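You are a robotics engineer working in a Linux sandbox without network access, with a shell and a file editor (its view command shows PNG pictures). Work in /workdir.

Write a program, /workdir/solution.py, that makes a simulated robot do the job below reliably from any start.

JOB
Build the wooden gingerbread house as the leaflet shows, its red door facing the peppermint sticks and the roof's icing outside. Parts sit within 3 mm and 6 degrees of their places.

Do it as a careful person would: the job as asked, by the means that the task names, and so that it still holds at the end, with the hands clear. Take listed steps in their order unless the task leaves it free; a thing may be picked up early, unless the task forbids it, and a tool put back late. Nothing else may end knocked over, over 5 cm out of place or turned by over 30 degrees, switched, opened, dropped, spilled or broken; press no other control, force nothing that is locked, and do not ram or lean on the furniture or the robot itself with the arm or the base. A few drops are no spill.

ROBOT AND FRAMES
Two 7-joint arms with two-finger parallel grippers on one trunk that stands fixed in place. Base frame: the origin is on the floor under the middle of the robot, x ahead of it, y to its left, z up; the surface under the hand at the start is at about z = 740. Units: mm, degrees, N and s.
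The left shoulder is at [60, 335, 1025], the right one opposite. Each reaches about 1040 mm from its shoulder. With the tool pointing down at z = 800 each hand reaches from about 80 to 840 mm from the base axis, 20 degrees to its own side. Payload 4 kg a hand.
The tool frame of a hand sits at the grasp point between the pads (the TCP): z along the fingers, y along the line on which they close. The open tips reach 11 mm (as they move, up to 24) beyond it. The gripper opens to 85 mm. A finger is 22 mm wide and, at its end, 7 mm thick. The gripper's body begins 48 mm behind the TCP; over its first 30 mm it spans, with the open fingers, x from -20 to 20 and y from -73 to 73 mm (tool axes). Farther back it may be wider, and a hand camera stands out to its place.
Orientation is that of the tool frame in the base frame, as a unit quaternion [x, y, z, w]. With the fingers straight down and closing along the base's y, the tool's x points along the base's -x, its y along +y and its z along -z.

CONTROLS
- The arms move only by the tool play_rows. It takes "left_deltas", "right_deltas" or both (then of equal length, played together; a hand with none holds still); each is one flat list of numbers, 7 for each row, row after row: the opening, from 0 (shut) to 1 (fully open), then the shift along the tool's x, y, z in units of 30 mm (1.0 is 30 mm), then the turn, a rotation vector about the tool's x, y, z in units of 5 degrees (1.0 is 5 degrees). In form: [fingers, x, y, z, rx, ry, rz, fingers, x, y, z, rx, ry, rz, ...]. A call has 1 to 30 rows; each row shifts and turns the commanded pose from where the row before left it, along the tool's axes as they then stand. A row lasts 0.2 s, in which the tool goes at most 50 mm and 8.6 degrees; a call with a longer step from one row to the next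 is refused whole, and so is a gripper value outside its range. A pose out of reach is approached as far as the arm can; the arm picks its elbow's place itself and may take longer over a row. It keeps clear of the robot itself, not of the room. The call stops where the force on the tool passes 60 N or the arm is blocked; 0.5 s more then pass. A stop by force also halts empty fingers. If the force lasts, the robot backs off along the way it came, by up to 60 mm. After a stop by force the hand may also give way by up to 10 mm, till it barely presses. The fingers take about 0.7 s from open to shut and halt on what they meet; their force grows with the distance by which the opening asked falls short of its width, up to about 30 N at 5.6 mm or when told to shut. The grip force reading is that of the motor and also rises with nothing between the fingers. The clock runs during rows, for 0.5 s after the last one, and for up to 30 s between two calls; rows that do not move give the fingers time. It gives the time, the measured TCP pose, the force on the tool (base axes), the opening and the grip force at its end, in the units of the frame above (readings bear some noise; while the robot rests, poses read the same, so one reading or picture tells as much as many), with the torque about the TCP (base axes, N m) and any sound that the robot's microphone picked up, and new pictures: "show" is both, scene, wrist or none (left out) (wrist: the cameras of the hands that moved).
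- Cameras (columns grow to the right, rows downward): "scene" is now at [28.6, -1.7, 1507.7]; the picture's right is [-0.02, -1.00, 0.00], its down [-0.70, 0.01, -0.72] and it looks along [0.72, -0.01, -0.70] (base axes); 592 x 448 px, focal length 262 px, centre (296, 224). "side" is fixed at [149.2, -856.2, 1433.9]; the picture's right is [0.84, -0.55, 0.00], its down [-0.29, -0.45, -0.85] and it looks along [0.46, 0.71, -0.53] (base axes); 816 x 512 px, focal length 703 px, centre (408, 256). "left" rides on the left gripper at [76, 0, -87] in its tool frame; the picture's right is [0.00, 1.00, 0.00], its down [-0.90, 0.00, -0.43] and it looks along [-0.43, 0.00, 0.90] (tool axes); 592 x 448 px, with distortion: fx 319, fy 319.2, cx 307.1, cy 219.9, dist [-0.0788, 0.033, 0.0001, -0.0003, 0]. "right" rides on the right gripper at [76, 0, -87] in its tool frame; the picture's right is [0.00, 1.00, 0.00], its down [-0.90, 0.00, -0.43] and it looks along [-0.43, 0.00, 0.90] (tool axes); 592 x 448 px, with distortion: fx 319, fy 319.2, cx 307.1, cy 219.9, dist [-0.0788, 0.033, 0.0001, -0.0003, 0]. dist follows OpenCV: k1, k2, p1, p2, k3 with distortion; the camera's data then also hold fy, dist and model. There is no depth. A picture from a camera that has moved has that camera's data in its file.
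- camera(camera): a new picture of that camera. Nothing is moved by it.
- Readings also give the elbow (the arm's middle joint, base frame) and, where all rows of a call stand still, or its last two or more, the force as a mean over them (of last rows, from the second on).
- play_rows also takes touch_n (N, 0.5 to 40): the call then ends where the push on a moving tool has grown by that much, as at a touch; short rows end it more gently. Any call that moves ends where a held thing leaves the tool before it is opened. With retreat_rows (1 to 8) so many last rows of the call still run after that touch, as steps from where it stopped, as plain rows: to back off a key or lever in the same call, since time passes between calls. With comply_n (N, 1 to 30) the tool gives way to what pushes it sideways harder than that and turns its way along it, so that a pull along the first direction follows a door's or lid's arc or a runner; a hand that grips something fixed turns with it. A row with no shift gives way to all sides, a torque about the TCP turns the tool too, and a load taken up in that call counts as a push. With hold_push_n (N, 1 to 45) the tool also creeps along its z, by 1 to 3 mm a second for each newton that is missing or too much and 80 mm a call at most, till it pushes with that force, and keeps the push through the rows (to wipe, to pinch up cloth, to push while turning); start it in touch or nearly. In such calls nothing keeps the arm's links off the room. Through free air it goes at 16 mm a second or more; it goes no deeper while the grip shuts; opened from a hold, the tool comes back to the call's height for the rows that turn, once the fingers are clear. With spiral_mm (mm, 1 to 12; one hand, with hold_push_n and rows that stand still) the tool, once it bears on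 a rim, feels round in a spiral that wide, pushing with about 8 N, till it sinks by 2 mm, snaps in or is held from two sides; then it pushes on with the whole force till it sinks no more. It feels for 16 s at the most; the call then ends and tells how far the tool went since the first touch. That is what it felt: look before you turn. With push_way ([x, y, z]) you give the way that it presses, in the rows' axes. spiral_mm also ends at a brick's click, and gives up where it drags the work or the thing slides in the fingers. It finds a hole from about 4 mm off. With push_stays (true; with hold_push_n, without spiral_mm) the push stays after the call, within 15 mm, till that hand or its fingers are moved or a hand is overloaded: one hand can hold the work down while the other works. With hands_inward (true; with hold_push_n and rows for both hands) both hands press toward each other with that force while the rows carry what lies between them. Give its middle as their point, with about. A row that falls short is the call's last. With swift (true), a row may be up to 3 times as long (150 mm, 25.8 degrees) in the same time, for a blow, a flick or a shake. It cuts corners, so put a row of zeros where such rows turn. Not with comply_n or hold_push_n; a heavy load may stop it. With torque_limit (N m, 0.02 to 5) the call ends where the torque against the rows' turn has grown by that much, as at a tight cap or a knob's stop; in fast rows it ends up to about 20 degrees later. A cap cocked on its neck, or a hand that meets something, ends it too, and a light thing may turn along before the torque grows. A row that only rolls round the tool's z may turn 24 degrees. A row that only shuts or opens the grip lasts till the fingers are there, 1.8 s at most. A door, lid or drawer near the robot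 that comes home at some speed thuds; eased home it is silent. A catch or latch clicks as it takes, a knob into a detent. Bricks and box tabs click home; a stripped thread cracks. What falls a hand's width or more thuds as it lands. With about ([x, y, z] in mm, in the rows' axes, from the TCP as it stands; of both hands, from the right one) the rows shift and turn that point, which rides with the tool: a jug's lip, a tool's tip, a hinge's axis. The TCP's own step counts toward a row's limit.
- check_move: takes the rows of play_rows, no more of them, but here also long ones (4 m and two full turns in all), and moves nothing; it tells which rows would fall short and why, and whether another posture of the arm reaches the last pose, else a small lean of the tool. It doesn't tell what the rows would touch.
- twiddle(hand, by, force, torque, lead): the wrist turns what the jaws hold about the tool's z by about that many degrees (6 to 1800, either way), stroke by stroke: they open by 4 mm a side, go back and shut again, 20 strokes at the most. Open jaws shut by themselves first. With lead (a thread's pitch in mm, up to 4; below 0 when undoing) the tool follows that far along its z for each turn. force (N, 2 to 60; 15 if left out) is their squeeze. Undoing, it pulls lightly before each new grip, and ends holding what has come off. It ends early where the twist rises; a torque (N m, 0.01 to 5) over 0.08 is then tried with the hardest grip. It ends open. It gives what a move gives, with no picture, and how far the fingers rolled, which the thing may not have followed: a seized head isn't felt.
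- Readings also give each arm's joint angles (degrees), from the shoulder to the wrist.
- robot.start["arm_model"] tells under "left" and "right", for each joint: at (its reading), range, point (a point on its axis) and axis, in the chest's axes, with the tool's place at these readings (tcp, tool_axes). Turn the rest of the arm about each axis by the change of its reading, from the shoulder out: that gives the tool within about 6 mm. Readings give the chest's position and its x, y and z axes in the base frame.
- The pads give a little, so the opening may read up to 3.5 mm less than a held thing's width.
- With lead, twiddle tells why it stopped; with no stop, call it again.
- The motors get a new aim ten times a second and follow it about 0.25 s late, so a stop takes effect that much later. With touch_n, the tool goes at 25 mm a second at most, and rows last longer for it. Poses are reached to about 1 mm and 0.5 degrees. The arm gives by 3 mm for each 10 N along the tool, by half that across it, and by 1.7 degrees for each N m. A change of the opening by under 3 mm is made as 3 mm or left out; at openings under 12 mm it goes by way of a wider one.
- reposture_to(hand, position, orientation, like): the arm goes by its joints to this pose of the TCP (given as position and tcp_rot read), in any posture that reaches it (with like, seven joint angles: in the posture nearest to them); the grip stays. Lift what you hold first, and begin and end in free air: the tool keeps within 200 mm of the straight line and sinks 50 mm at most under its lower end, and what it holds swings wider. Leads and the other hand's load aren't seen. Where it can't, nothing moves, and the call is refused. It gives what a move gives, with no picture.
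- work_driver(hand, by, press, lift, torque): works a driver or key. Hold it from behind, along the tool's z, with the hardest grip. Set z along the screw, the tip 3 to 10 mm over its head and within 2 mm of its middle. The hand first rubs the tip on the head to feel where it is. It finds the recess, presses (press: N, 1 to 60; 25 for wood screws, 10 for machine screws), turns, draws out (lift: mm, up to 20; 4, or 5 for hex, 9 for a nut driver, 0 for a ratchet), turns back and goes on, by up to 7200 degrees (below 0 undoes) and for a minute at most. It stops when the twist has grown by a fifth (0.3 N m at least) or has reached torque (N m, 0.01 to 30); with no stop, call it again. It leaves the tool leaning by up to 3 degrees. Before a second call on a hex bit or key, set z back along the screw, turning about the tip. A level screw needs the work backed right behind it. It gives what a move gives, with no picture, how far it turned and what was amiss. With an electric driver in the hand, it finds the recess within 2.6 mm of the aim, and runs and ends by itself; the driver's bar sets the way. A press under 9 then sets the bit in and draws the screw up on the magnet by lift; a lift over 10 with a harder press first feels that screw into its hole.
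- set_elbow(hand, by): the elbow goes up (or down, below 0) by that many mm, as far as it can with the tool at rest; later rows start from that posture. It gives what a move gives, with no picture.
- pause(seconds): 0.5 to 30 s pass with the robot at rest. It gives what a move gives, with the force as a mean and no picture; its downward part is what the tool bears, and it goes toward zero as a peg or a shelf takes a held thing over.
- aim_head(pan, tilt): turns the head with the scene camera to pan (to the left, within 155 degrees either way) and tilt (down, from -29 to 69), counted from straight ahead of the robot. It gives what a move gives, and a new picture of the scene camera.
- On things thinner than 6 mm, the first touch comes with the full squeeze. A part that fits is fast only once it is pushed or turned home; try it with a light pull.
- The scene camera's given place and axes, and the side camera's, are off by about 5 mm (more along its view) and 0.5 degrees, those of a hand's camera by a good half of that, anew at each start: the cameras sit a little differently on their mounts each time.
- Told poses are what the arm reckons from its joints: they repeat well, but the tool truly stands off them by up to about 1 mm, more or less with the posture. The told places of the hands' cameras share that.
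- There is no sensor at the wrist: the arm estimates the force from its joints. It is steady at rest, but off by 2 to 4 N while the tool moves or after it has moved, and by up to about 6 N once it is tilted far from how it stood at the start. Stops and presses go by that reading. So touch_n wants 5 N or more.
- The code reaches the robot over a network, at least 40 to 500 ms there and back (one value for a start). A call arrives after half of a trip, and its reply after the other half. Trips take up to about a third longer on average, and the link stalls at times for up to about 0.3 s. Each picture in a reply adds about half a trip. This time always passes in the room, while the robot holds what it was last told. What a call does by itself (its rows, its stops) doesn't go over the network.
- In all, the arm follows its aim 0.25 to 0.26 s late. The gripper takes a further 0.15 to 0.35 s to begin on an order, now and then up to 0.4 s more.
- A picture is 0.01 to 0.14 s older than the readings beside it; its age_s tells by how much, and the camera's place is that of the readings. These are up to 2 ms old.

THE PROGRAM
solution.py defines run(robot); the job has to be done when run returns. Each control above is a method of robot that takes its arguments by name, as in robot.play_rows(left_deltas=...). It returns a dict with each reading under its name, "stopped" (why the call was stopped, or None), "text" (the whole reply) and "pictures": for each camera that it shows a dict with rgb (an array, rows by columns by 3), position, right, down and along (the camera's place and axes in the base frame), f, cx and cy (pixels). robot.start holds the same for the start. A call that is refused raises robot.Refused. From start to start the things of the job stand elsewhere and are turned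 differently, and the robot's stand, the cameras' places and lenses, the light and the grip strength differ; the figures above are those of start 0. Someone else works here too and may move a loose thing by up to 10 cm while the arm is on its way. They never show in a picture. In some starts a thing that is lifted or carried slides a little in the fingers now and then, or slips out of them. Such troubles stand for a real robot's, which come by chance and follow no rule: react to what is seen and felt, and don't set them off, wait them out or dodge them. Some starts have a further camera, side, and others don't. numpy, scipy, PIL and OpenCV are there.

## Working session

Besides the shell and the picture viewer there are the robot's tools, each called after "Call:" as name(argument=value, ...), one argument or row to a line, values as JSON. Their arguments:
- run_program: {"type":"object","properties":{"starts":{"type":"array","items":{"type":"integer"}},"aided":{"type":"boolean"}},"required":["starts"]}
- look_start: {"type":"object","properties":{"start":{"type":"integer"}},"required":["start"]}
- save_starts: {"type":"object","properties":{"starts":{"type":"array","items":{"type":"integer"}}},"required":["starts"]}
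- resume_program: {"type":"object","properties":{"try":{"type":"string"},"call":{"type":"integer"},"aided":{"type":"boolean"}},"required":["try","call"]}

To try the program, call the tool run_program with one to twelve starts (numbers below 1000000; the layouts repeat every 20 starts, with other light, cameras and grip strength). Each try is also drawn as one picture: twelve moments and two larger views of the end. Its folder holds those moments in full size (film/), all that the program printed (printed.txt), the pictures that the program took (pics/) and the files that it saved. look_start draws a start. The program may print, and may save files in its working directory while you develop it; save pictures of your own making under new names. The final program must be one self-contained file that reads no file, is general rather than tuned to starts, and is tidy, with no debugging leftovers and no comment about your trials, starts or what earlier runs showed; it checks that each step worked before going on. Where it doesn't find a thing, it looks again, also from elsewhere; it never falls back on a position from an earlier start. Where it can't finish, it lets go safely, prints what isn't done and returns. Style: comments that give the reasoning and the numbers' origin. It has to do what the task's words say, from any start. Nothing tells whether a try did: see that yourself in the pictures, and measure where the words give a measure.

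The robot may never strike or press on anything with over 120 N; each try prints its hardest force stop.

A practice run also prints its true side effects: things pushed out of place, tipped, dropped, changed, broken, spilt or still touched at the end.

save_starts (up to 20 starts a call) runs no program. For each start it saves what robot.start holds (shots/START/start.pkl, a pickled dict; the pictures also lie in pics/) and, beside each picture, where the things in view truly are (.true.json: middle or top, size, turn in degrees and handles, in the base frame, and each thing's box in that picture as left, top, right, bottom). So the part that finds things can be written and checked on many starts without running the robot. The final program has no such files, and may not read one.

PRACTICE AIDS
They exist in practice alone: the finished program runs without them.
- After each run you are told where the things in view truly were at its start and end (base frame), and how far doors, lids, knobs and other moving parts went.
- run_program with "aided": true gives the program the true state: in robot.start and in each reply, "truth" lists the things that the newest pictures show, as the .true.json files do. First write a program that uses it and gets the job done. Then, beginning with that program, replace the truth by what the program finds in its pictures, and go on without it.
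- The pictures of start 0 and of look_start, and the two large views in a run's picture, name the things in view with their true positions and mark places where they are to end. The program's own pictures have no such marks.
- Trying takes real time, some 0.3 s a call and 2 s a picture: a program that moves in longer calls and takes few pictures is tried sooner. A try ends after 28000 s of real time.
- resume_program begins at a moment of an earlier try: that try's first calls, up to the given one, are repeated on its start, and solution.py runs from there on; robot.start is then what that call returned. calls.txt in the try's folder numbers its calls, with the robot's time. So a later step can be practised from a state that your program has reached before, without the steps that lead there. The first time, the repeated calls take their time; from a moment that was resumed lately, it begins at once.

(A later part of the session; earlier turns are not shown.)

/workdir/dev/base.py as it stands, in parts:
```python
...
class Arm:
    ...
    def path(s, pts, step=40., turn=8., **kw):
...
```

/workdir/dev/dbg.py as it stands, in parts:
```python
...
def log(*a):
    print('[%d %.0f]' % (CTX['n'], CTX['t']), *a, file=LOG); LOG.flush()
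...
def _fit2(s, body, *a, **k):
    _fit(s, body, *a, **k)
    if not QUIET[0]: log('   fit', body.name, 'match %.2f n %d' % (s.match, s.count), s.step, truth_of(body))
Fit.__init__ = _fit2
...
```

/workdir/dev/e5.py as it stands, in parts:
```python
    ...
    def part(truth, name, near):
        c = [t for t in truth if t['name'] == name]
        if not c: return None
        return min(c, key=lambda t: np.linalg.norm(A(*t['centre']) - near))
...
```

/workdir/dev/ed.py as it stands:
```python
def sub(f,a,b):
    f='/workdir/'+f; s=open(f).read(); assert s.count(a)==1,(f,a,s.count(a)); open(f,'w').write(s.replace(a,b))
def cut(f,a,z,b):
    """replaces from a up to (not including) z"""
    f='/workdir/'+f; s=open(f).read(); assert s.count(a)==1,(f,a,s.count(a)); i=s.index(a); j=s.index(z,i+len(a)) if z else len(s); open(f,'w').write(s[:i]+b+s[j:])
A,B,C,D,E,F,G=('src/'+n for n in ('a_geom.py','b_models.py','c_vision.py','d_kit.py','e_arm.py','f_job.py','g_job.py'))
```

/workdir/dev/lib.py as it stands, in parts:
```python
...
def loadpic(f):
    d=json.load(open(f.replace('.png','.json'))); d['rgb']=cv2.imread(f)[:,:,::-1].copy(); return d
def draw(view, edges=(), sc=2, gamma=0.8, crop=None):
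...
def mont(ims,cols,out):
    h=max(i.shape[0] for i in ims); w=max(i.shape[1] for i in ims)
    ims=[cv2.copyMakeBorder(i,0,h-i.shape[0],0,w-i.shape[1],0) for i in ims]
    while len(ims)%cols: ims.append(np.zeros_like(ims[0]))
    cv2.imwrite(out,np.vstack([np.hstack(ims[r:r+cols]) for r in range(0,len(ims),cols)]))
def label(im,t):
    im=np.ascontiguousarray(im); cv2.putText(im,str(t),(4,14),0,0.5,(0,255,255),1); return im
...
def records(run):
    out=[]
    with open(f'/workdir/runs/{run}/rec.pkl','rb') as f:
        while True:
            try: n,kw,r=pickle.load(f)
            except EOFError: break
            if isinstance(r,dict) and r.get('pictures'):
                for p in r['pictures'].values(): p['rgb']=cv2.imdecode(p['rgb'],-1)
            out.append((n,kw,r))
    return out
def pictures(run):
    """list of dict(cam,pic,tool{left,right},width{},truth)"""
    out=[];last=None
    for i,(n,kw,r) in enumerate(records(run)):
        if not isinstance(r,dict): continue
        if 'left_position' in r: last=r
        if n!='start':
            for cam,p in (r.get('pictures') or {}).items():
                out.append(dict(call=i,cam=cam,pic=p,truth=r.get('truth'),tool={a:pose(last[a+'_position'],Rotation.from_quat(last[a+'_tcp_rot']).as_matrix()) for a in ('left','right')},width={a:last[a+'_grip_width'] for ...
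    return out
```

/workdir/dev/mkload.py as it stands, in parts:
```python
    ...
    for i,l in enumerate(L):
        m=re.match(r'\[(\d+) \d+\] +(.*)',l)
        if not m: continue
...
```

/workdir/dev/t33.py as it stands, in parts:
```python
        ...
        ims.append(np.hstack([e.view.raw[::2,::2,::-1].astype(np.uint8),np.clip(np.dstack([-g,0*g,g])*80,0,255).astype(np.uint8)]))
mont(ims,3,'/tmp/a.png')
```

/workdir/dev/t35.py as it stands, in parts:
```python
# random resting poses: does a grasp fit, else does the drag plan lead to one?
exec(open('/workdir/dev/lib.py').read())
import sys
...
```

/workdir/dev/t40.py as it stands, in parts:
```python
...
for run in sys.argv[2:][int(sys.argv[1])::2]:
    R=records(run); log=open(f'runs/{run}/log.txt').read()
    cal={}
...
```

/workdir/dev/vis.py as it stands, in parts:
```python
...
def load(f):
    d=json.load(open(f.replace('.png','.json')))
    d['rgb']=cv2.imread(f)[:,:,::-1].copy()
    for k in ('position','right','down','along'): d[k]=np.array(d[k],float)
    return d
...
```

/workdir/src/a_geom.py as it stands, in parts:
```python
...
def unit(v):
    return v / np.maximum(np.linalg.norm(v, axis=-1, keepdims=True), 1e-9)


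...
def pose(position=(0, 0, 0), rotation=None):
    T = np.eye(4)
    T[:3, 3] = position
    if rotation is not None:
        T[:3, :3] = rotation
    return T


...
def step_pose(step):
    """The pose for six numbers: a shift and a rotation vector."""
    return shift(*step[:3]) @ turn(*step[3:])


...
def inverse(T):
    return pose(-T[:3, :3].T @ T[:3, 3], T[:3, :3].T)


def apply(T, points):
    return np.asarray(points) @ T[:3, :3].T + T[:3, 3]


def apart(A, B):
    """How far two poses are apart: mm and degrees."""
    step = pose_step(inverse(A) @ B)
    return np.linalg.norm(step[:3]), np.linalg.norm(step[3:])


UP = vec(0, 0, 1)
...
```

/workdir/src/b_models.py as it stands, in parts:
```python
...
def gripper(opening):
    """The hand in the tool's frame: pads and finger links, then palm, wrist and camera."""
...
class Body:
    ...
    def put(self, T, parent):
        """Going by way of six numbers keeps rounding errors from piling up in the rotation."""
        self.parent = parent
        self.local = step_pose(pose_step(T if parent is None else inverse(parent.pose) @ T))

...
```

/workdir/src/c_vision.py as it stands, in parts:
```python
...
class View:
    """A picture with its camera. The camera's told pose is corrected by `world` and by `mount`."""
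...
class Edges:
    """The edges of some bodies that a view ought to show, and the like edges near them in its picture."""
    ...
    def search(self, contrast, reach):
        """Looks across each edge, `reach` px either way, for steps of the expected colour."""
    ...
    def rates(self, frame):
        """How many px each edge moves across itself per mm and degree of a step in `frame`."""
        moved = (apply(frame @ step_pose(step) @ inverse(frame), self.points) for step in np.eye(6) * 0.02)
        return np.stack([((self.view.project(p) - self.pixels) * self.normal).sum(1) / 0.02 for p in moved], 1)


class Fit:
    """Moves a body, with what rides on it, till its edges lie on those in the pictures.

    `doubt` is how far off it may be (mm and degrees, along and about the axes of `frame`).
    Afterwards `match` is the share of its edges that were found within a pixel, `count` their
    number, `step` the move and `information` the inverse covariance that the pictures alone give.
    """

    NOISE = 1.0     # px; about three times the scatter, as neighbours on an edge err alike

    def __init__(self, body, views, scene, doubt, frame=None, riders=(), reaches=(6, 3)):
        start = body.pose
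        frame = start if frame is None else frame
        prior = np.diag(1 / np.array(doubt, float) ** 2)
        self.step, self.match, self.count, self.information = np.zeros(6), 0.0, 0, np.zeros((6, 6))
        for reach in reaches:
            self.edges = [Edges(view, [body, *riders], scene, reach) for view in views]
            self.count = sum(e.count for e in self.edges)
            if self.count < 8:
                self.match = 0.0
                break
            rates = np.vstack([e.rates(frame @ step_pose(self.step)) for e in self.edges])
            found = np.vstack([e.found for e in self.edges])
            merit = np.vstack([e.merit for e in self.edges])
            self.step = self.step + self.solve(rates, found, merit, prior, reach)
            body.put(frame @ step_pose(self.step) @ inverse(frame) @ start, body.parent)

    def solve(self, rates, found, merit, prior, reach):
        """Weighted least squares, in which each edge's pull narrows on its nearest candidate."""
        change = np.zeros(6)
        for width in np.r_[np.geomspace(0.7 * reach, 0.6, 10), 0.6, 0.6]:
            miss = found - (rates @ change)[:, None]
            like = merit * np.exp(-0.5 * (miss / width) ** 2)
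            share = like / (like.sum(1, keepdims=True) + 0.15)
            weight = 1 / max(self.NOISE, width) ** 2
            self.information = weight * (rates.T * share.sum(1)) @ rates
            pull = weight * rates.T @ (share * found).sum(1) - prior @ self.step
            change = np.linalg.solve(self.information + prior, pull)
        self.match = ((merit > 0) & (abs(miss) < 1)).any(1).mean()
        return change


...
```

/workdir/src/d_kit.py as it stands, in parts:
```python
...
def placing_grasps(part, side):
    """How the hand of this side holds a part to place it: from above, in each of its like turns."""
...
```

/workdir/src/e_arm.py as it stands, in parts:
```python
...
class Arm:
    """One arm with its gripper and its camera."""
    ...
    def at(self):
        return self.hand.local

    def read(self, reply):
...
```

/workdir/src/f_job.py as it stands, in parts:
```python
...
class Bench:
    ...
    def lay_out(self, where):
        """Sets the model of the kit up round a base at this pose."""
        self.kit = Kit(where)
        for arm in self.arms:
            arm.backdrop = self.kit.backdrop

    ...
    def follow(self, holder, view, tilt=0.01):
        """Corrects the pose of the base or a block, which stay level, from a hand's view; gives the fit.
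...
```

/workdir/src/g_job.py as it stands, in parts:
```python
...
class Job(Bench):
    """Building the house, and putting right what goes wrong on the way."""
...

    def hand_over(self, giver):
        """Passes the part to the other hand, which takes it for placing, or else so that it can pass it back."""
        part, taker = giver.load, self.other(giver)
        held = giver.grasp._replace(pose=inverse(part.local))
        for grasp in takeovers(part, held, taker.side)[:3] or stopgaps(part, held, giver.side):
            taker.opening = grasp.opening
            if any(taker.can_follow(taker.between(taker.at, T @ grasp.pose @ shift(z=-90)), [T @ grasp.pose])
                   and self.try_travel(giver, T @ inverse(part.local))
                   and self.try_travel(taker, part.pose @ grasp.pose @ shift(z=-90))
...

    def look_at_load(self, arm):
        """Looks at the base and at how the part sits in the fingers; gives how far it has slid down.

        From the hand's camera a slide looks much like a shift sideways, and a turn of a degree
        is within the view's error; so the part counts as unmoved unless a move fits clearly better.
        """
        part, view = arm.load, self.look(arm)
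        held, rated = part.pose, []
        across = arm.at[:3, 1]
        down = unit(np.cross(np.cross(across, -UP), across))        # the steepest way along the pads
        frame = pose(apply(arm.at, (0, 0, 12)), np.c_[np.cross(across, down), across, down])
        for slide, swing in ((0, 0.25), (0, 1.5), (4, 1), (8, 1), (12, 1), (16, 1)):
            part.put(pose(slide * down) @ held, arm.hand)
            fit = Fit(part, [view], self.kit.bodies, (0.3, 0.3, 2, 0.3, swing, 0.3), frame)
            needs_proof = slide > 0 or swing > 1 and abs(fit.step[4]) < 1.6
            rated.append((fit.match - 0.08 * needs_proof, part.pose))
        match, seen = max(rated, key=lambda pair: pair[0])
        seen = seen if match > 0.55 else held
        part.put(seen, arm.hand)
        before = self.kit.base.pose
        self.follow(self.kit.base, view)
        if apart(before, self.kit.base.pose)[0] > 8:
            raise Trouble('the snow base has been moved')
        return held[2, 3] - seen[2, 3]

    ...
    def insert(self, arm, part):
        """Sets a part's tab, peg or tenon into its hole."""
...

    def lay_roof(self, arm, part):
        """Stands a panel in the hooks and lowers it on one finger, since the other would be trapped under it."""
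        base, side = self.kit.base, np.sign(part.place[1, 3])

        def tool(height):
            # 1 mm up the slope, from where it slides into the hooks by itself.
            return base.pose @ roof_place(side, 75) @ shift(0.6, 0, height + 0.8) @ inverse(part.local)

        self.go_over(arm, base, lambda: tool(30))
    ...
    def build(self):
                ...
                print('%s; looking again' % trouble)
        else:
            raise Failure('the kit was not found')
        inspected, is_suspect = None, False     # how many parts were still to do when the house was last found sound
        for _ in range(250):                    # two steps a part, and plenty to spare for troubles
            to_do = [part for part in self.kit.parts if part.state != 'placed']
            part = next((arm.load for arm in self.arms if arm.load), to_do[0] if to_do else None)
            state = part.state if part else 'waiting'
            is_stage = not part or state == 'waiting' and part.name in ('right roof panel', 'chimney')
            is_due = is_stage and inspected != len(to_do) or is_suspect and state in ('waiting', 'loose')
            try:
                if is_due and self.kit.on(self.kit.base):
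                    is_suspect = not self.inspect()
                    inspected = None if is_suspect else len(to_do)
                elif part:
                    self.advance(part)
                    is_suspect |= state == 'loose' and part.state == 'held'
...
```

```bash
cd /workdir && cat > dev/mkload2.py <<'E'
exec(open('/workdir/dev/lib.py').read())
import sys,re
# held parts just before they go in, from the record and the log: nominal grasp, truth from the picture
def nums(s): return np.array(s.replace('[','').replace(']','').split(),float)
out=[]
for d in sorted(glob.glob('/workdir/runs/0*/rec.pkl')):
    run=d.split('/')[-2]
    if run<'015': continue
    L=open(f'runs/{run}/log.txt').read().split('\n'); cal={}; base=None
    for l in L:
        m=re.search(r'MOUNT (\w+) (\[.*?\]) base (\[.*?\]) worst \S+ (\[.*?\])',l)
        if m:
            b=step_pose(nums(m[3]))
            if m[1]=='right': base=b
            cal[m[1]]=[step_pose(nums(m[2])),nums(m[4]),base@inverse(b) if apart(base,b)[0]<6 else np.eye(4)]
    if len(cal)<2: continue
    R=records(run); handed=set()
    for i,l in enumerate(L):
        m=re.match(r'\[(\d+) \d+\] +(.*)',l)
        if not m: continue
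        c,t=int(m[1]),m[2]
        if t.startswith('fetch'): handed.add(t[6:])
        if t.startswith('hand_over'): handed.add(name)
        if t.startswith(('insert','lay_roof')): name=t.split(' ',2)[2]
        if t.startswith('look_at_load') and name not in handed and c+2<len(R) and R[c+2][0]=='camera':
            a='left' if 'left' in t else 'right'; r=R[c+2][2]; last=R[c+1][2]; pic=r['pictures'][a]
            if not r.get('truth'): continue
            out.append(dict(run=run,call=c+2,name=name,arm=a,pic={**pic,'rgb':cv2.imencode('.png',pic['rgb'])[1]},cal=cal[a],width=last[a+'_grip_width'],base=base,truth=r['truth']))
    if run=='025_start99':
        for n in (189,192,201,211):
            pic=loadpic(f'runs/024_start99/pics/{n}_right.png')
            out.append(dict(run='024_start99',call=n,name='right roof panel',arm='right',pic={**pic,'rgb':cv2.imencode('.png',pic['rgb'])[1]},cal=cal['right'],width=6.1,base=base,truth=None))
pickle.dump(out,open('/tmp/loads.pkl','wb')); print(len(out))
E
python dev/mkload2.py
cat > dev/lds.py <<'E'
KEY={'wall': 'side wall', 'roof': 'roof', 'stick': 'stick', 'tree': 'tree'}
class R0: start=pickle.load(open('/workdir/shots/0/start.pkl','rb'))
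def setup(s):
    job=Job(R0()); job.lay_out(s['base']); kit=job.kit; arm=job.left if s['arm']=='left' else job.right
    v=View({**s['pic'],'rgb':cv2.imdecode(s['pic']['rgb'],-1)},*s['cal'])
    arm.hand.local=v.told@inverse(Arm.CAMERA); arm.hand.shape=gripper(round(s['width'])); v.hands=[arm.hand]
    for p in kit.parts:
        if p.name==s['name']: break
        p.parent,p.local,p.state=kit.base,p.place,'placed'
    g=placing_grasps(p,arm.side)[0]; p.parent,p.local,p.state=arm.hand,inverse(g.pose),'held'; arm.load,arm.grasp=p,g
    try: job.follow(kit.base,v)
    except Trouble: pass
    job.look=lambda a:v; job.follow=lambda *a:None
    c=[t for t in s['truth'] or [] if KEY.get(p.kind,p.name) in t['name']]
    t=min(c,key=lambda t:np.linalg.norm(t['centre']-p.middle)) if c else None
    if t and np.linalg.norm(t['centre']-p.middle)>30: t=None
    return job,arm,p,v,t
E
cat > dev/t43.py <<'E'
exec(open('/workdir/dev/lib.py').read()); exec(open('/workdir/dev/lds.py').read())
import sys
E={}; k=int(sys.argv[1])
for i,s in list(enumerate(pickle.load(open('/tmp/loads.pkl','rb'))))[k::2]:
    job,arm,p,v,t=setup(s); m0=p.middle
    if t is None and s['truth']: continue
    c=t['centre'] if t else m0+(0,3.5,-13); before=c-m0
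    slid=job.look_at_load(arm); e=c-p.middle; E.setdefault(p.kind,[]).append(np.r_[before,e])
    if np.linalg.norm(e[:2])>2.5 or abs(e[2])>3 or np.linalg.norm(before)>4: print(i,s['run'][:3]+s['run'][9:],s['call'],p.name,'true',before.round(1),'left',e.round(1),'BAD' if np.linalg.norm(e)>3.5 else '')
for k,e in E.items(): print(k,len(e),np.sqrt((np.array(e)**2).mean(0)))
E
time (python dev/t43.py 0 > /tmp/o0 & python dev/t43.py 1 > /tmp/o1; wait); sort -n /tmp/o0 /tmp/o1 | sed 's/  */ /g'
```

```text
405
chimney 13 [0.61 0.59 0.75 0.62 0.59 0.85]
chimney 7 [0.44 0.79 1.05 0.39 0.74 1.18]
gable 37 [0.63 0.69 1.39 0.67 0.6 1.63]
gable 40 [0.73 0.84 1.13 0.75 0.71 1.39]
gumdrop 28 [0.75 0.6 1.03 0.73 0.65 0.72]
gumdrop 34 [0.79 0.48 1.26 0.8 0.49 0.95]
roof 37 [0.74 1.48 5.08 0.66 1. 3.09]
roof 42 [0.98 1.45 4.82 0.81 1.5 2.25]
stick 21 [0.67 0.67 0.97 0.57 0.67 0.72]
stick 22 [0.87 0.48 0.91 0.68 0.49 0.96]
tree 23 [0.62 0.82 1.1 0.59 0.81 1.94]
tree 24 [0.84 0.65 4.04 0.86 0.66 1.09]
wall 38 [0.74 0.58 1.21 0.7 0.59 2.43]
wall 39 [0.85 0.52 1.17 0.86 0.59 1.46]
20 01542 146 left wall true [ 1.7 -0.2 -3.9] left [ 1.7 -0.3 -0. ] 
21 01542 192 right roof panel true [ 0.3 -4.2 -13.7] left [ 0.5 -0.6 0.4] 
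22 01542 202 right roof panel true [ 0.1 -4.6 -13.9] left [ 0.2 -0.7 0.2] 
23 01542 212 right roof panel true [ -0.1 -4.5 -14.3] left [-0. -0.8 -0.1] 
75 01652 61 window gable true [0.1 1. 1.2] left [-0.2 0.9 3.2] 
83 01653 119 right wall true [-0.5 -0.7 0.3] left [-0.3 -0.7 3.2] 
90 01654 130 left wall true [0.3 0.1 1.9] left [0.1 0. 3.3] 
98 01658 198 left roof panel true [ 0.1 3.5 -14.7] left [ 0.5 -1.1 0.5] 
165 01935 103 right wall true [ 0.3 -0.4 1.2] left [ 0.4 0.3 12.3] BAD
174 01936 718 left tree true [-1.1 -0.4 -6.4] left [-1. -0.5 -0.7] 
206 02055 57 window gable true [ 0.4 -0.1 -5. ] left [ 0. -0.2 -0.9] 
235 02132 201 right wall true [ 1.8 -0.4 -4.5] left [ 1.6 -0.4 -1.9] 
256 02134 103 right wall true [-0.7 -0.7 0.7] left [-0.6 -0.8 4.1] BAD
279 02360 163 right roof panel true [ -4.4 -3.8 -14.5] left [-3.3 0.3 1.3] BAD
289 02363 57 window gable true [ 1.2 -0.8 -6.7] left [ 1. -0.1 -2.3] 
327 02371 325 right tree true [-0.1 0.7 0.1] left [-0.3 -0.2 8.3] BAD
364 02374 203 left roof panel true [ 0.5 3.4 -13.3] left [ 0.5 -0. -0.5] 
368 02374 311 left tree true [-1.2 -0.1 -4.6] left [-1.4 -0.2 0.2] 
382 02375 295 left tree true [-0.5 -0.6 -9.5] left [-0.9 -0.7 2.5] 
388 02599 80 door gable true [-0.9 0.7 0.6] left [-1.1 -0.9 3.8] BAD
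396 02599 298 left tree true [ -0.7 0.2 -14.3] left [-0.8 0.1 0.5] 
401 02499 189 right roof panel true [ 0. 3.5 -13. ] left [-0.1 8.5 4.5] BAD
402 02499 192 right roof panel true [ 0. 3.5 -13. ] left [ -0. 3.5 -13. ] BAD
403 02499 201 right roof panel true [ 0. 3.5 -13. ] left [ 0. 3.5 -13. ] BAD
404 02499 211 right roof panel true [ 0. 3.5 -13. ] left [ 0. 3.5 -13. ] BAD
real	0m58.969s
user	1m44.485s
sys	0m1.600s
```

```bash
cd /workdir && cat > dev/t44.py <<'E'
exec(open('/workdir/dev/lib.py').read()); exec(open('/workdir/dev/lds.py').read())
import sys
S=pickle.load(open('/tmp/loads.pkl','rb')); ims=[]
for i in map(int,sys.argv[1:]):
    s=S[i]; job,arm,part,view,t=setup(s); held=part.pose
    across = arm.at[:3, 1]; down = unit(np.cross(np.cross(across, -UP), across))
    frame = pose(apply(arm.at, (0, 0, 12)), np.c_[np.cross(across, down), across, down]); print(i,s['name'],t and (t['centre']-part.middle).round(1))
    for slide, swing in ((0, 0.25), (0, 1.5), (4, 1), (8, 1), (12, 1), (16, 1)):
        part.put(pose(slide * down) @ held, arm.hand)
        fit = Fit(part, [view], job.kit.bodies, (0.3, 0.3, 2, 0.3, swing, 0.3), frame)
        e=Edges(view,[part],job.kit.bodies,3); ok=((e.merit>0)&(abs(e.found)<1)).any(1); r=abs(e.rates(frame)[:,2]); tell=r>0.3
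        print('  ',slide,'match %.2f n %d'%(fit.match,fit.count),fit.step.round(1),'telling %d/%d'%(ok[tell].sum(),tell.sum()),'weighted %.2f'%((ok*r).sum()/r.sum()))
        if slide in(0,16) and swing!=1.5: ims.append(label(draw(view,[e],3,0.6,(255,115,365,448)),f'{i} {slide}'))
mont(ims,4,'/tmp/a.png')
E
python dev/t44.py 402 364
```

```text
402 right roof panel None
   0 match 0.42 n 102 [-0.2 -0.3  0.4  0.3 -0.   0.8] telling 1/21 weighted 0.07
   0 match 0.45 n 98 [-0.3 -0.3  0.7  0.3 -0.7  0.8] telling 1/21 weighted 0.08
   4 match 0.50 n 109 [-0.1 -0.1  2.1  0.2  1.9  0.5] telling 6/20 weighted 0.20
   8 match 0.50 n 107 [-0.1 -0.   1.5  0.2  1.3  0.4] telling 7/19 weighted 0.29
   12 match 0.47 n 103 [-0.1  0.   3.   0.1  0.5  0.3] telling 6/20 weighted 0.20
   16 match 0.56 n 104 [ 0.   0.   2.2  0.  -0.3  0.2] telling 16/21 weighted 0.78
364 left roof panel [  0.5   3.4 -13.3]
   0 match 0.68 n 103 [-0.1 -0.1  3.9 -0.1  0.   0.2] telling 1/21 weighted 0.16
   0 match 0.75 n 115 [-0.1 -0.1  3.4  0.   1.9  0.2] telling 5/20 weighted 0.23
   4 match 0.75 n 112 [-0.  -0.   2.6  0.   1.1  0.1] telling 5/21 weighted 0.18
   8 match 0.77 n 106 [ 0.  -0.   2.3 -0.   0.4  0.1] telling 5/20 weighted 0.19
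   12 match 0.90 n 103 [ 0.2  0.   1.4  0.  -0.4  0.1] telling 17/18 weighted 0.94
   16 match 0.90 n 103 [ 0.2  0.  -2.5  0.  -0.4  0.1] telling 17/18 weighted 0.94
```

View /tmp/a.png

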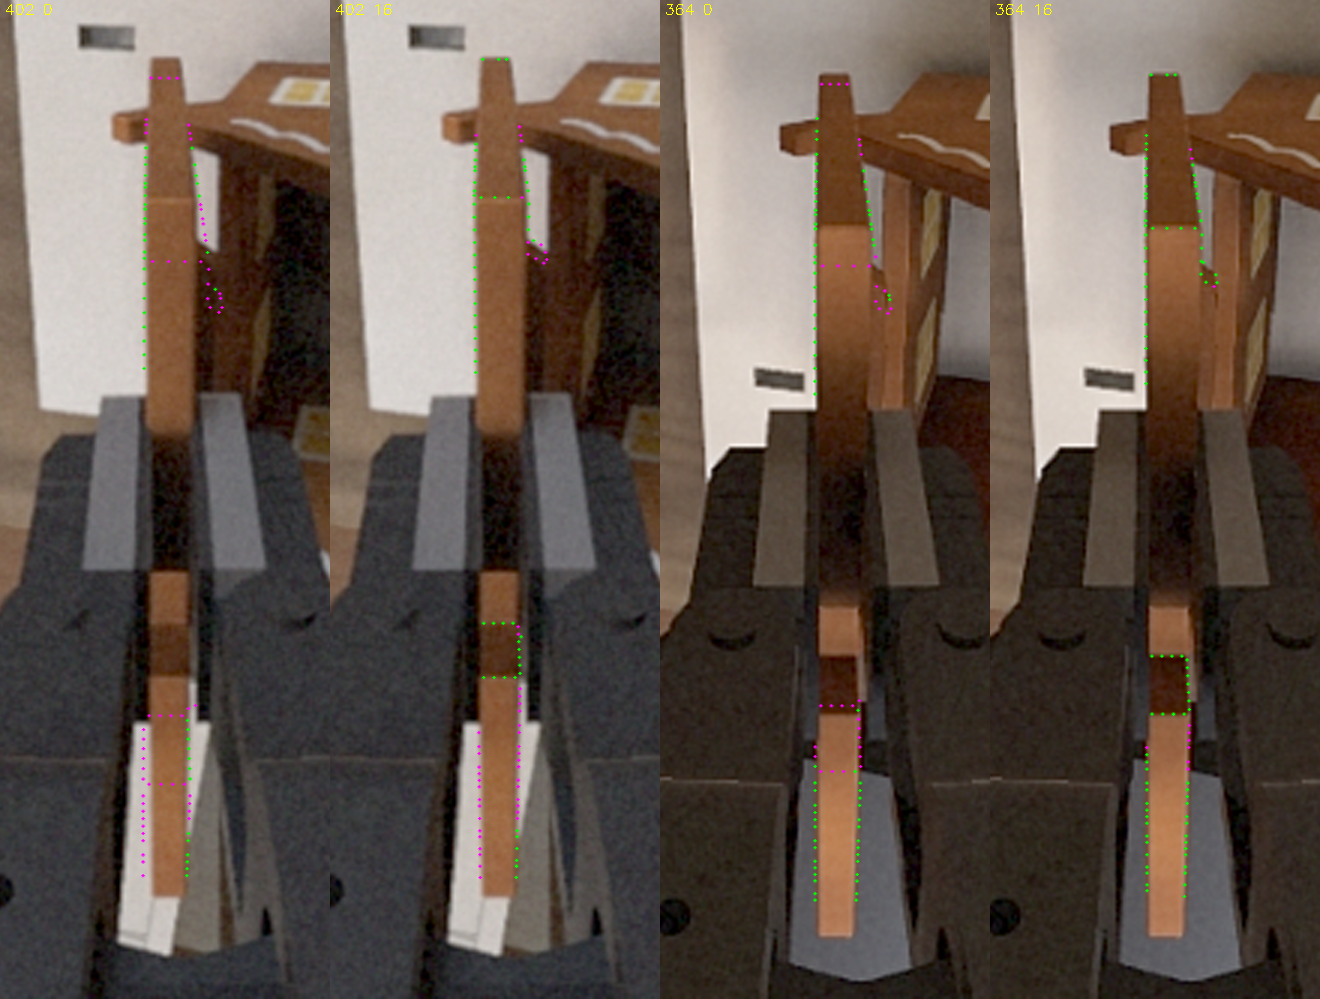

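```bash
cd /workdir && python - <<'E'
exec(open('dev/ed.py').read())
sub(C,"""        self.match = ((merit > 0) & (abs(miss) < 1)).any(1).mean()
        return change
""","""        found = ((merit > 0) & (abs(miss) < 1)).any(1)
        self.match, self.matches = found.mean(), found @ abs(rates) / (abs(rates).sum(0) + 1e-9)
        return change
""")
sub(C,"""    number, `step` the move and `information` the inverse covariance that the pictures alone give.
""","""    number, `step` the move and `information` the inverse covariance that the pictures alone give.
    `matches` is that share for each of the six ways to move, with each edge weighed by how far that moves it.
""")
sub(C,"""        self.step, self.match, self.count, self.information = np.zeros(6), 0.0, 0, np.zeros((6, 6))
""","""        self.step, self.match, self.count, self.information = np.zeros(6), 0.0, 0, np.zeros((6, 6))
        self.matches = np.zeros(6)
""")
E
cat > dev/t45.py <<'E'
exec(open('/workdir/dev/lib.py').read()); exec(open('/workdir/dev/lds.py').read())
import sys
out=[]; k=int(sys.argv[1])
for i,s in list(enumerate(pickle.load(open('/tmp/loads.pkl','rb'))))[k::2]:
    job,arm,part,view,t=setup(s); held=part.pose; m0=part.middle
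    if t is None and s['truth'] or i==401: continue
    c=t['centre'] if t else m0+(0,4.7,-17.4)
    across = arm.at[:3, 1]; down = unit(np.cross(np.cross(across, -UP), across))
    frame = pose(apply(arm.at, (0, 0, 12)), np.c_[np.cross(across, down), across, down]); H=[]
    for slide, swing in ((0, 0.25), (0, 1.5), (4, 1), (8, 1), (12, 1), (16, 1), (20,1)):
        part.put(pose(slide * down) @ held, arm.hand)
        fit = Fit(part, [view], job.kit.bodies, (0.3, 0.3, 2, 0.3, swing, 0.3), frame)
        H.append(dict(slide=slide,swing=swing,match=fit.match,matches=fit.matches,count=fit.count,step=fit.step,err=c-part.middle,info=np.diag(fit.information)))
    out.append(dict(i=i,run=s['run'],name=part.name,kind=part.kind,before=c-m0,H=H))
pickle.dump(out,open('/tmp/hyp%d.pkl'%k,'wb'))
E
(python dev/t45.py 0 & python dev/t45.py 1; wait); cat > dev/t46.py <<'E'
import pickle,numpy as np
np.set_printoptions(suppress=True,precision=1,linewidth=200)
D=sorted(pickle.load(open('/tmp/hyp0.pkl','rb'))+pickle.load(open('/tmp/hyp1.pkl','rb')),key=lambda d:d['i'])
def ev(w,pen,thr,show=False,sw=0.08):
    E={};bad=[]
    for d in D:
        sc=[(1-w)*h['match']+w*h['matches'][2]-(pen if h['slide']>0 else sw*(h['swing']>1 and abs(h['step'][4])<1.6)) for h in d['H']]
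        k=int(np.argmax(sc)); e=d['H'][k]['err'] if sc[k]>thr else d['before']
        E.setdefault(d['kind'],[]).append(e)
        if np.linalg.norm(e)>3.6: bad.append((d['i'],d['kind'],round(d['before'][2]),round(e[2])))
        if show and np.linalg.norm(e)>3.6: print(d['i'],d['name'],d['before'],e,np.round(np.array(sc)*100),[h['count'] for h in d['H']])
    print(w,pen,thr,len(bad),{k:np.sqrt((np.array(e)**2).mean(0)) for k,e in E.items()},bad[:8] if not show else '')
if __name__=='__main__':
  for w in (0,0.3,0.5,0.7,1):
    for pen in (0.08,0.16): ev(w,pen,0.5)
E
python dev/t46.py | sed 's/array//g; s/  */ /g'
```

```text
0 0.08 0.5 11 {'gable': ([0.7, 0.7, 1.5]), 'wall': ([0.8, 0.6, 4.3]), 'roof': ([0.7, 1.1, 3.5]), 'stick': ([0.6, 0.6, 0.8]), 'tree': ([0.7, 0.7, 2.7]), 'chimney': ([0.6, 0.6, 0.9]), 'gumdrop': ([0.8, 0.6, 0.9])} [(96, 'wall', 1, 12), (146, 'wall', 2, 23), (165, 'wall', 1, 12), (256, 'wall', 1, 22), (327, 'tree', 0, 8), (368, 'tree', -5, 15), (388, 'gable', 1, 4), (399, 'gumdrop', 1, 3)]
0 0.16 0.5 11 {'gable': ([0.7, 0.7, 1.5]), 'wall': ([0.8, 0.6, 1.4]), 'roof': ([0.7, 1.2, 4.1]), 'stick': ([0.6, 0.6, 0.8]), 'tree': ([0.7, 0.7, 3.1]), 'chimney': ([0.6, 0.6, 0.9]), 'gumdrop': ([0.8, 0.6, 0.9])} [(21, 'roof', -14, -10), (22, 'roof', -14, -9), (23, 'roof', -14, -9), (364, 'roof', -13, -9), (368, 'tree', -5, 15), (388, 'gable', 1, 4), (396, 'tree', -14, -13), (399, 'gumdrop', 1, 3)]
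0.3 0.08 0.5 14 {'gable': ([0.7, 0.7, 3.2]), 'wall': ([0.8, 0.6, 1.4]), 'roof': ([0.8, 1.9, 0.7]), 'stick': ([0.6, 0.6, 0.8]), 'tree': ([0.7, 0.7, 2.7]), 'chimney': ([0.5, 0.6, 1. ]), 'gumdrop': ([0.8, 0.6, 0.9])} [(7, 'gable', 1, 11), (59, 'gable', -1, 10), (93, 'gable', -1, 7), (105, 'gable', 0, 11), (163, 'gable', 2, 13), (279, 'roof', -14, 2), (317, 'gable', 0, 7), (327, 'tree', 0, 8)]
0.3 0.16 0.5 8 {'gable': ([0.7, 0.7, 1.5]), 'wall': ([0.8, 0.6, 1.4]), 'roof': ([0.8, 1.1, 3.5]), 'stick': ([0.6, 0.6, 0.8]), 'tree': ([0.7, 0.7, 2.7]), 'chimney': ([0.5, 0.6, 1. ]), 'gumdrop': ([0.8, 0.6, 0.9])} [(279, 'roof', -14, 2), (327, 'tree', 0, 8), (368, 'tree', -5, 15), (388, 'gable', 1, 4), (399, 'gumdrop', 1, 3), (402, 'roof', -17, -17), (403, 'roof', -17, -17), (404, 'roof', -17, -17)]
0.5 0.08 0.5 16 {'gable': ([0.7, 0.7, 4.1]), 'wall': ([0.8, 0.6, 1.2]), 'roof': ([0.8, 1.9, 0.7]), 'stick': ([0.6, 0.6, 0.8]), 'tree': ([0.7, 0.7, 2.8]), 'chimney': ([0.5, 0.6, 1. ]), 'gumdrop': ([0.8, 0.6, 0.8])} [(7, 'gable', 1, 11), (59, 'gable', -1, 10), (75, 'gable', 1, 16), (93, 'gable', -1, 7), (105, 'gable', 0, 11), (155, 'gable', 0, 11), (163, 'gable', 2, 13), (279, 'roof', -14, 2)]
0.5 0.16 0.5 10 {'gable': ([0.7, 0.7, 2.4]), 'wall': ([0.8, 0.6, 1.2]), 'roof': ([0.8, 1.4, 2.9]), 'stick': ([0.6, 0.6, 0.8]), 'tree': ([0.7, 0.7, 2.8]), 'chimney': ([0.5, 0.6, 1. ]), 'gumdrop': ([0.8, 0.6, 0.8])} [(93, 'gable', -1, 7), (163, 'gable', 2, 13), (279, 'roof', -14, 2), (317, 'gable', 0, 7), (327, 'tree', 0, 8), (368, 'tree', -5, 15), (388, 'gable', 1, 4), (402, 'roof', -17, 0)]
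0.7 0.08 0.5 22 {'gable': ([0.7, 0.8, 5. ]), 'wall': ([0.8, 0.6, 1.1]), 'roof': ([0.8, 1.9, 0.7]), 'stick': ([0.6, 0.6, 0.8]), 'tree': ([0.7, 0.7, 2.8]), 'chimney': ([0.5, 0.6, 1. ]), 'gumdrop': ([0.8, 0.6, 0.8])} [(7, 'gable', 1, 11), (59, 'gable', -1, 10), (75, 'gable', 1, 16), (93, 'gable', -1, 7), (105, 'gable', 0, 11), (119, 'gable', -1, 8), (152, 'gable', -1, 7), (155, 'gable', 0, 11)]
0.7 0.16 0.5 17 {'gable': ([0.7, 0.7, 4.1]), 'wall': ([0.8, 0.6, 1.1]), 'roof': ([0.8, 1.9, 0.7]), 'stick': ([0.6, 0.6, 0.8]), 'tree': ([0.7, 0.7, 2.8]), 'chimney': ([0.5, 0.6, 1. ]), 'gumdrop': ([0.8, 0.6, 0.8])} [(7, 'gable', 1, 11), (59, 'gable', -1, 10), (75, 'gable', 1, 16), (93, 'gable', -1, 7), (105, 'gable', 0, 11), (155, 'gable', 0, 11), (163, 'gable', 2, 13), (235, 'wall', -5, -5)]
1 0.08 0.5 24 {'gable': ([0.7, 0.8, 5.2]), 'wall': ([0.8, 0.6, 1. ]), 'roof': ([0.8, 1.9, 0.7]), 'stick': ([0.6, 0.6, 0.8]), 'tree': ([0.7, 0.7, 2.8]), 'chimney': ([0.5, 0.6, 1. ]), 'gumdrop': ([0.8, 0.6, 0.9])} [(7, 'gable', 1, 11), (59, 'gable', -1, 10), (69, 'gable', 0, 9), (75, 'gable', 1, 16), (93, 'gable', -1, 7), (105, 'gable', 0, 11), (119, 'gable', -1, 8), (152, 'gable', -1, 7)]
1 0.16 0.5 19 {'gable': ([0.7, 0.8, 4.3]), 'wall': ([0.8, 0.6, 1. ]), 'roof': ([0.8, 1.9, 0.7]), 'stick': ([0.6, 0.6, 0.8]), 'tree': ([0.7, 0.7, 2.8]), 'chimney': ([0.5, 0.6, 1. ]), 'gumdrop': ([0.8, 0.6, 0.9])} [(7, 'gable', 1, 11), (59, 'gable', -1, 10), (75, 'gable', 1, 16), (93, 'gable', -1, 7), (105, 'gable', 0, 11), (119, 'gable', -1, 8), (152, 'gable', -1, 7), (155, 'gable', 0, 11)]
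```

```bash
cd /workdir && python - <<'E' | sed 's/  */ /g'
import sys; sys.path.insert(0,'dev')
from t46 import *
for d in D:
    if d['i'] in (7,93,163,165,256,279,327,368,396,382,402,21,388):
        print(d['i'],d['run'],d['name'],d['before'])
        for h in d['H']: print('   ',h['slide'],'m %.2f w %.2f n %d info %.1f'%(h['match'],h['matches'][2],h['count'],h['info'][2]),'err',h['err'],'sw %.1f'%h['step'][4])
E
```

```text
7 015_start41 window gable [-0.2 -0.1 0.9]
 0 m 0.96 w 0.71 n 105 info 2.6 err [-0.4 -0.1 1.6] sw -0.1
 0 m 0.96 w 0.72 n 104 info 2.7 err [-0.4 -0.2 1.9] sw -0.5
 4 m 0.99 w 0.69 n 260 info 0.8 err [-0.2 0. 4.2] sw 0.1
 8 m 0.98 w 0.87 n 233 info 3.7 err [-0.1 0.5 10.4] sw 1.3
 12 m 0.98 w 0.98 n 191 info 4.6 err [-0. 0.3 11.4] sw 0.7
 16 m 0.98 w 0.98 n 181 info 4.8 err [ 0. 0.2 12.1] sw 0.4
 20 m 0.97 w 0.83 n 180 info 0.8 err [ 0.1 0.2 14.3] sw 0.4
21 015_start42 right roof panel [ 0.3 -4.2 -13.7]
 0 m 0.64 w 0.10 n 112 info 0.3 err [ 0.2 -3.2 -10.4] sw -0.0
 0 m 0.62 w 0.10 n 113 info 0.3 err [ 0.1 -3.1 -10.2] sw -0.2
 4 m 0.65 w 0.17 n 124 info 1.2 err [ 1.1 -2.3 -6.1] sw 1.6
 8 m 0.66 w 0.21 n 120 info 1.8 err [ 0.8 -1.2 -1.7] sw 0.6
 12 m 0.76 w 0.83 n 115 info 27.0 err [ 0.5 -0.6 0.4] sw -0.3
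 16 m 0.75 w 0.83 n 115 info 26.5 err [ 0.4 -0.5 0.5] sw -0.3
 20 m 0.72 w 0.76 n 120 info 30.0 err [ 0.3 -0.5 0.8] sw -0.2
93 016_start58 window gable [-0.3 1.1 -0.7]
 0 m 0.96 w 0.60 n 108 info 11.0 err [-0.6 0.3 -0.2] sw -0.1
 0 m 0.92 w 0.52 n 112 info 8.2 err [-0.6 -0.3 -2.1] sw -2.0
 4 m 0.88 w 0.69 n 109 info 9.8 err [-0.6 2. 3.6] sw 1.2
 8 m 0.87 w 0.69 n 112 info 9.7 err [-0.6 1.8 4.2] sw 0.8
 12 m 0.92 w 0.53 n 114 info 0.5 err [-0.7 -0. 4.2] sw -1.1
 16 m 0.94 w 0.99 n 114 info 9.3 err [-0.7 0.2 7. ] sw -0.7
 20 m 0.92 w 0.98 n 114 info 9.0 err [-0.6 0. 7.3] sw -0.9
163 019_start35 window gable [-0.3 0. 1.5]
 0 m 0.97 w 0.64 n 110 info 3.2 err [-0.4 -0.2 2.6] sw -0.1
 0 m 0.98 w 0.76 n 110 info 3.8 err [-0.4 -0.4 3. ] sw -0.7
 4 m 0.96 w 0.72 n 109 info 2.2 err [-0.4 -0.2 5.4] sw -0.1
 8 m 0.96 w 0.72 n 109 info 2.2 err [-0.4 -0.2 5.9] sw -0.3
 12 m 0.93 w 0.84 n 111 info 3.4 err [-0.3 0.4 11.7] sw 1.0
 16 m 0.95 w 0.98 n 111 info 4.4 err [-0.3 0.3 12.5] sw 0.7
 20 m 0.96 w 0.99 n 111 info 5.3 err [-0.3 0.2 13. ] sw 0.4
165 019_start35 right wall [ 0.3 -0.4 1.2]
 0 m 0.62 w 0.77 n 65 info 23.3 err [ 0.3 -0.2 0.7] sw -0.0
 0 m 0.60 w 0.87 n 67 info 27.3 err [ 0.3 -0.2 0.7] sw -0.1
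 4 m 0.55 w 0.42 n 58 info 8.1 err [ 0.5 -0.2 1.8] sw 0.6
 8 m 0.45 w 0.13 n 42 info 0.4 err [ 0.5 -0.3 5.3] sw 0.7
 12 m 0.73 w 0.02 n 124 info 0.1 err [ 0.4 0.3 12.3] sw 0.1
 16 m 0.13 w 0.42 n 119 info 2.1 err [ 0.1 -0.9 18.5] sw -0.9
 20 m 0.17 w 0.49 n 121 info 2.8 err [ 0.3 -1.4 20.3] sw -0.2
256 021_start34 right wall [-0.7 -0.7 0.7]
 0 m 0.64 w 0.42 n 88 info 8.1 err [-0.7 -0.9 1.5] sw -0.0
 0 m 0.71 w 0.42 n 114 info 7.9 err [-0.9 -0.9 0.9] sw -0.6
 4 m 0.72 w 0.43 n 112 info 8.3 err [-0.7 -0.8 2.4] sw 0.2
 8 m 0.73 w 0.44 n 117 info 7.6 err [-0.6 -0.8 4.1] sw 1.1
 12 m 0.64 w 0.19 n 90 info 0.8 err [-0.7 -0.7 9.7] sw 0.2
 16 m 0.62 w 0.11 n 80 info 0.3 err [-0.7 -0.8 14.4] sw 0.2
 20 m 0.77 w 0.33 n 103 info 1.7 err [-0.7 -1. 22. ] sw -0.1
279 023_start60 right roof panel [ -4.4 -3.8 -14.5]
 0 m 0.55 w 0.06 n 114 info 0.8 err [ -4.4 -2.9 -11.7] sw 0.0
 0 m 0.57 w 0.07 n 114 info 0.8 err [ -4.1 -3. -11.9] sw 0.9
 4 m 0.71 w 0.25 n 121 info 6.0 err [-4.2 -1.5 -6.2] sw 0.2
 8 m 0.72 w 0.28 n 120 info 6.2 err [-4.4 -1.4 -6.1] sw 0.1
 12 m 0.74 w 0.23 n 120 info 3.9 err [-4.3 -1.3 -5.1] sw 0.5
 16 m 0.83 w 0.53 n 127 info 21.5 err [-3.3 0.3 1.3] sw 1.5
 20 m 0.82 w 0.68 n 119 info 20.0 err [-4.4 0.3 1.6] sw 0.1
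327 023_start71 right tree [-0.1 0.7 0.1]
 0 m 0.89 w 0.70 n 45 info 29.8 err [-0.3 0.6 -0.4] sw -0.0
 0 m 0.91 w 0.75 n 45 info 29.5 err [-0.3 0.3 -0.7] sw -1.0
 4 m 0.86 w 0.07 n 43 info 0.1 err [-0.3 0.7 4.3] sw -0.0
 8 m 0.88 w 0.23 n 49 info 2.0 err [-0.3 0.4 6.4] sw -0.6
 12 m 1.00 w 1.00 n 44 info 1.8 err [-0.3 -0.2 8.3] sw -1.4
 16 m 0.75 w 0.08 n 56 info 0.1 err [-0.3 0.8 15.4] sw 0.2
 20 m 0.73 w 0.09 n 55 info 0.0 err [-0.3 0.9 19.3] sw 0.3
368 023_start74 left tree [-1.2 -0.1 -4.6]
 0 m 0.84 w 0.08 n 31 info 0.0 err [-1.4 -0.2 -3.6] sw -0.0
 0 m 0.83 w 0.07 n 30 info 0.0 err [-1.4 -0.3 -3.7] sw -0.5
 4 m 0.97 w 1.00 n 31 info 23.9 err [-1.4 -0.2 0.2] sw -0.2
 8 m 0.80 w 0.07 n 30 info 0.0 err [-1.4 -0.2 4. ] sw -0.2
 12 m 0.83 w 0.08 n 29 info 0.0 err [-1.5 -0.2 7.7] sw -0.1
 16 m 0.81 w 0.08 n 31 info 0.0 err [-1.5 -0.2 11.5] sw -0.1
 20 m 1.00 w 1.00 n 26 info 0.0 err [-1.5 -0.2 15.5] sw -0.0
382 023_start75 left tree [-0.5 -0.6 -9.5]
 0 m 0.83 w 0.06 n 29 info 0.0 err [-0.9 -0.6 -8.5] sw -0.0
 0 m 0.83 w 0.06 n 29 info 0.0 err [-0.9 -0.7 -8.5] sw -0.4
 4 m 0.83 w 0.06 n 29 info 0.0 err [-0.9 -0.7 -4.6] sw -0.2
 8 m 0.84 w 0.07 n 31 info 0.0 err [-0.9 -0.7 -0.6] sw -0.2
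 12 m 1.00 w 1.00 n 28 info 12.0 err [-0.9 -0.7 2.5] sw -0.1
 16 m 0.84 w 0.08 n 25 info 0.0 err [-0.9 -0.6 6.9] sw -0.1
 20 m 0.83 w 0.08 n 24 info 0.0 err [-0.9 -0.6 10.8] sw -0.1
388 025_start99 door gable [-0.9 0.7 0.6]
 0 m 0.94 w 0.94 n 134 info 6.1 err [-1.1 0. 1.5] sw -0.2
 0 m 0.98 w 1.00 n 132 info 5.8 err [-1.1 -0.9 3.8] sw -2.1
 4 m 0.98 w 1.00 n 131 info 6.2 err [-1.1 -1. 4.1] sw -2.1
 8 m 0.97 w 1.00 n 127 info 5.9 err [-1.1 -1.1 4.4] sw -2.2
 12 m 0.90 w 0.57 n 129 info 0.7 err [-1.1 -1.2 6.8] sw -2.3
 16 m 0.82 w 0.65 n 128 info 1.7 err [-1.1 -0.9 12.1] sw -1.5
 20 m 0.78 w 0.65 n 129 info 1.7 err [-1.1 -1.1 13. ] sw -1.7
396 025_start99 left tree [ -0.7 0.2 -14.3]
 0 m 0.84 w 0.07 n 32 info 0.0 err [ -0.8 0.1 -13. ] sw -0.0
 0 m 0.84 w 0.07 n 32 info 0.0 err [ -0.8 -0. -13. ] sw -0.6
 4 m 0.85 w 0.09 n 34 info 0.0 err [-0.8 0.1 -9.3] sw -0.2
 8 m 0.87 w 0.09 n 31 info 0.0 err [-0.8 0.1 -5.5] sw -0.2
 12 m 0.96 w 1.00 n 27 info 10.2 err [-0.8 0.1 0.5] sw -0.3
 16 m 0.96 w 1.00 n 27 info 10.2 err [-0.8 0.1 0.7] sw -0.1
 20 m 0.86 w 0.09 n 29 info 0.0 err [-0.8 0.1 6.2] sw -0.1
402 024_start99 right roof panel [ 0. 4.7 -17.4]
 0 m 0.42 w 0.06 n 102 info 0.4 err [ -0.3 5.5 -17.2] sw -0.0
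 0 m 0.45 w 0.07 n 98 info 0.5 err [ -0.6 5.5 -17.1] sw -0.7
 4 m 0.50 w 0.17 n 109 info 3.5 err [ 0.9 6.9 -10.9] sw 1.9
 8 m 0.50 w 0.22 n 107 info 6.2 err [ 0.6 7.6 -7.8] sw 1.3
 12 m 0.47 w 0.23 n 103 info 3.8 err [ 0.3 8.7 -2.7] sw 0.5
 16 m 0.56 w 0.80 n 104 info 21.6 err [-0.1 9.4 0.1] sw -0.3
 20 m 0.56 w 0.78 n 104 info 21.6 err [-0.2 9.4 0.2] sw -0.2
```

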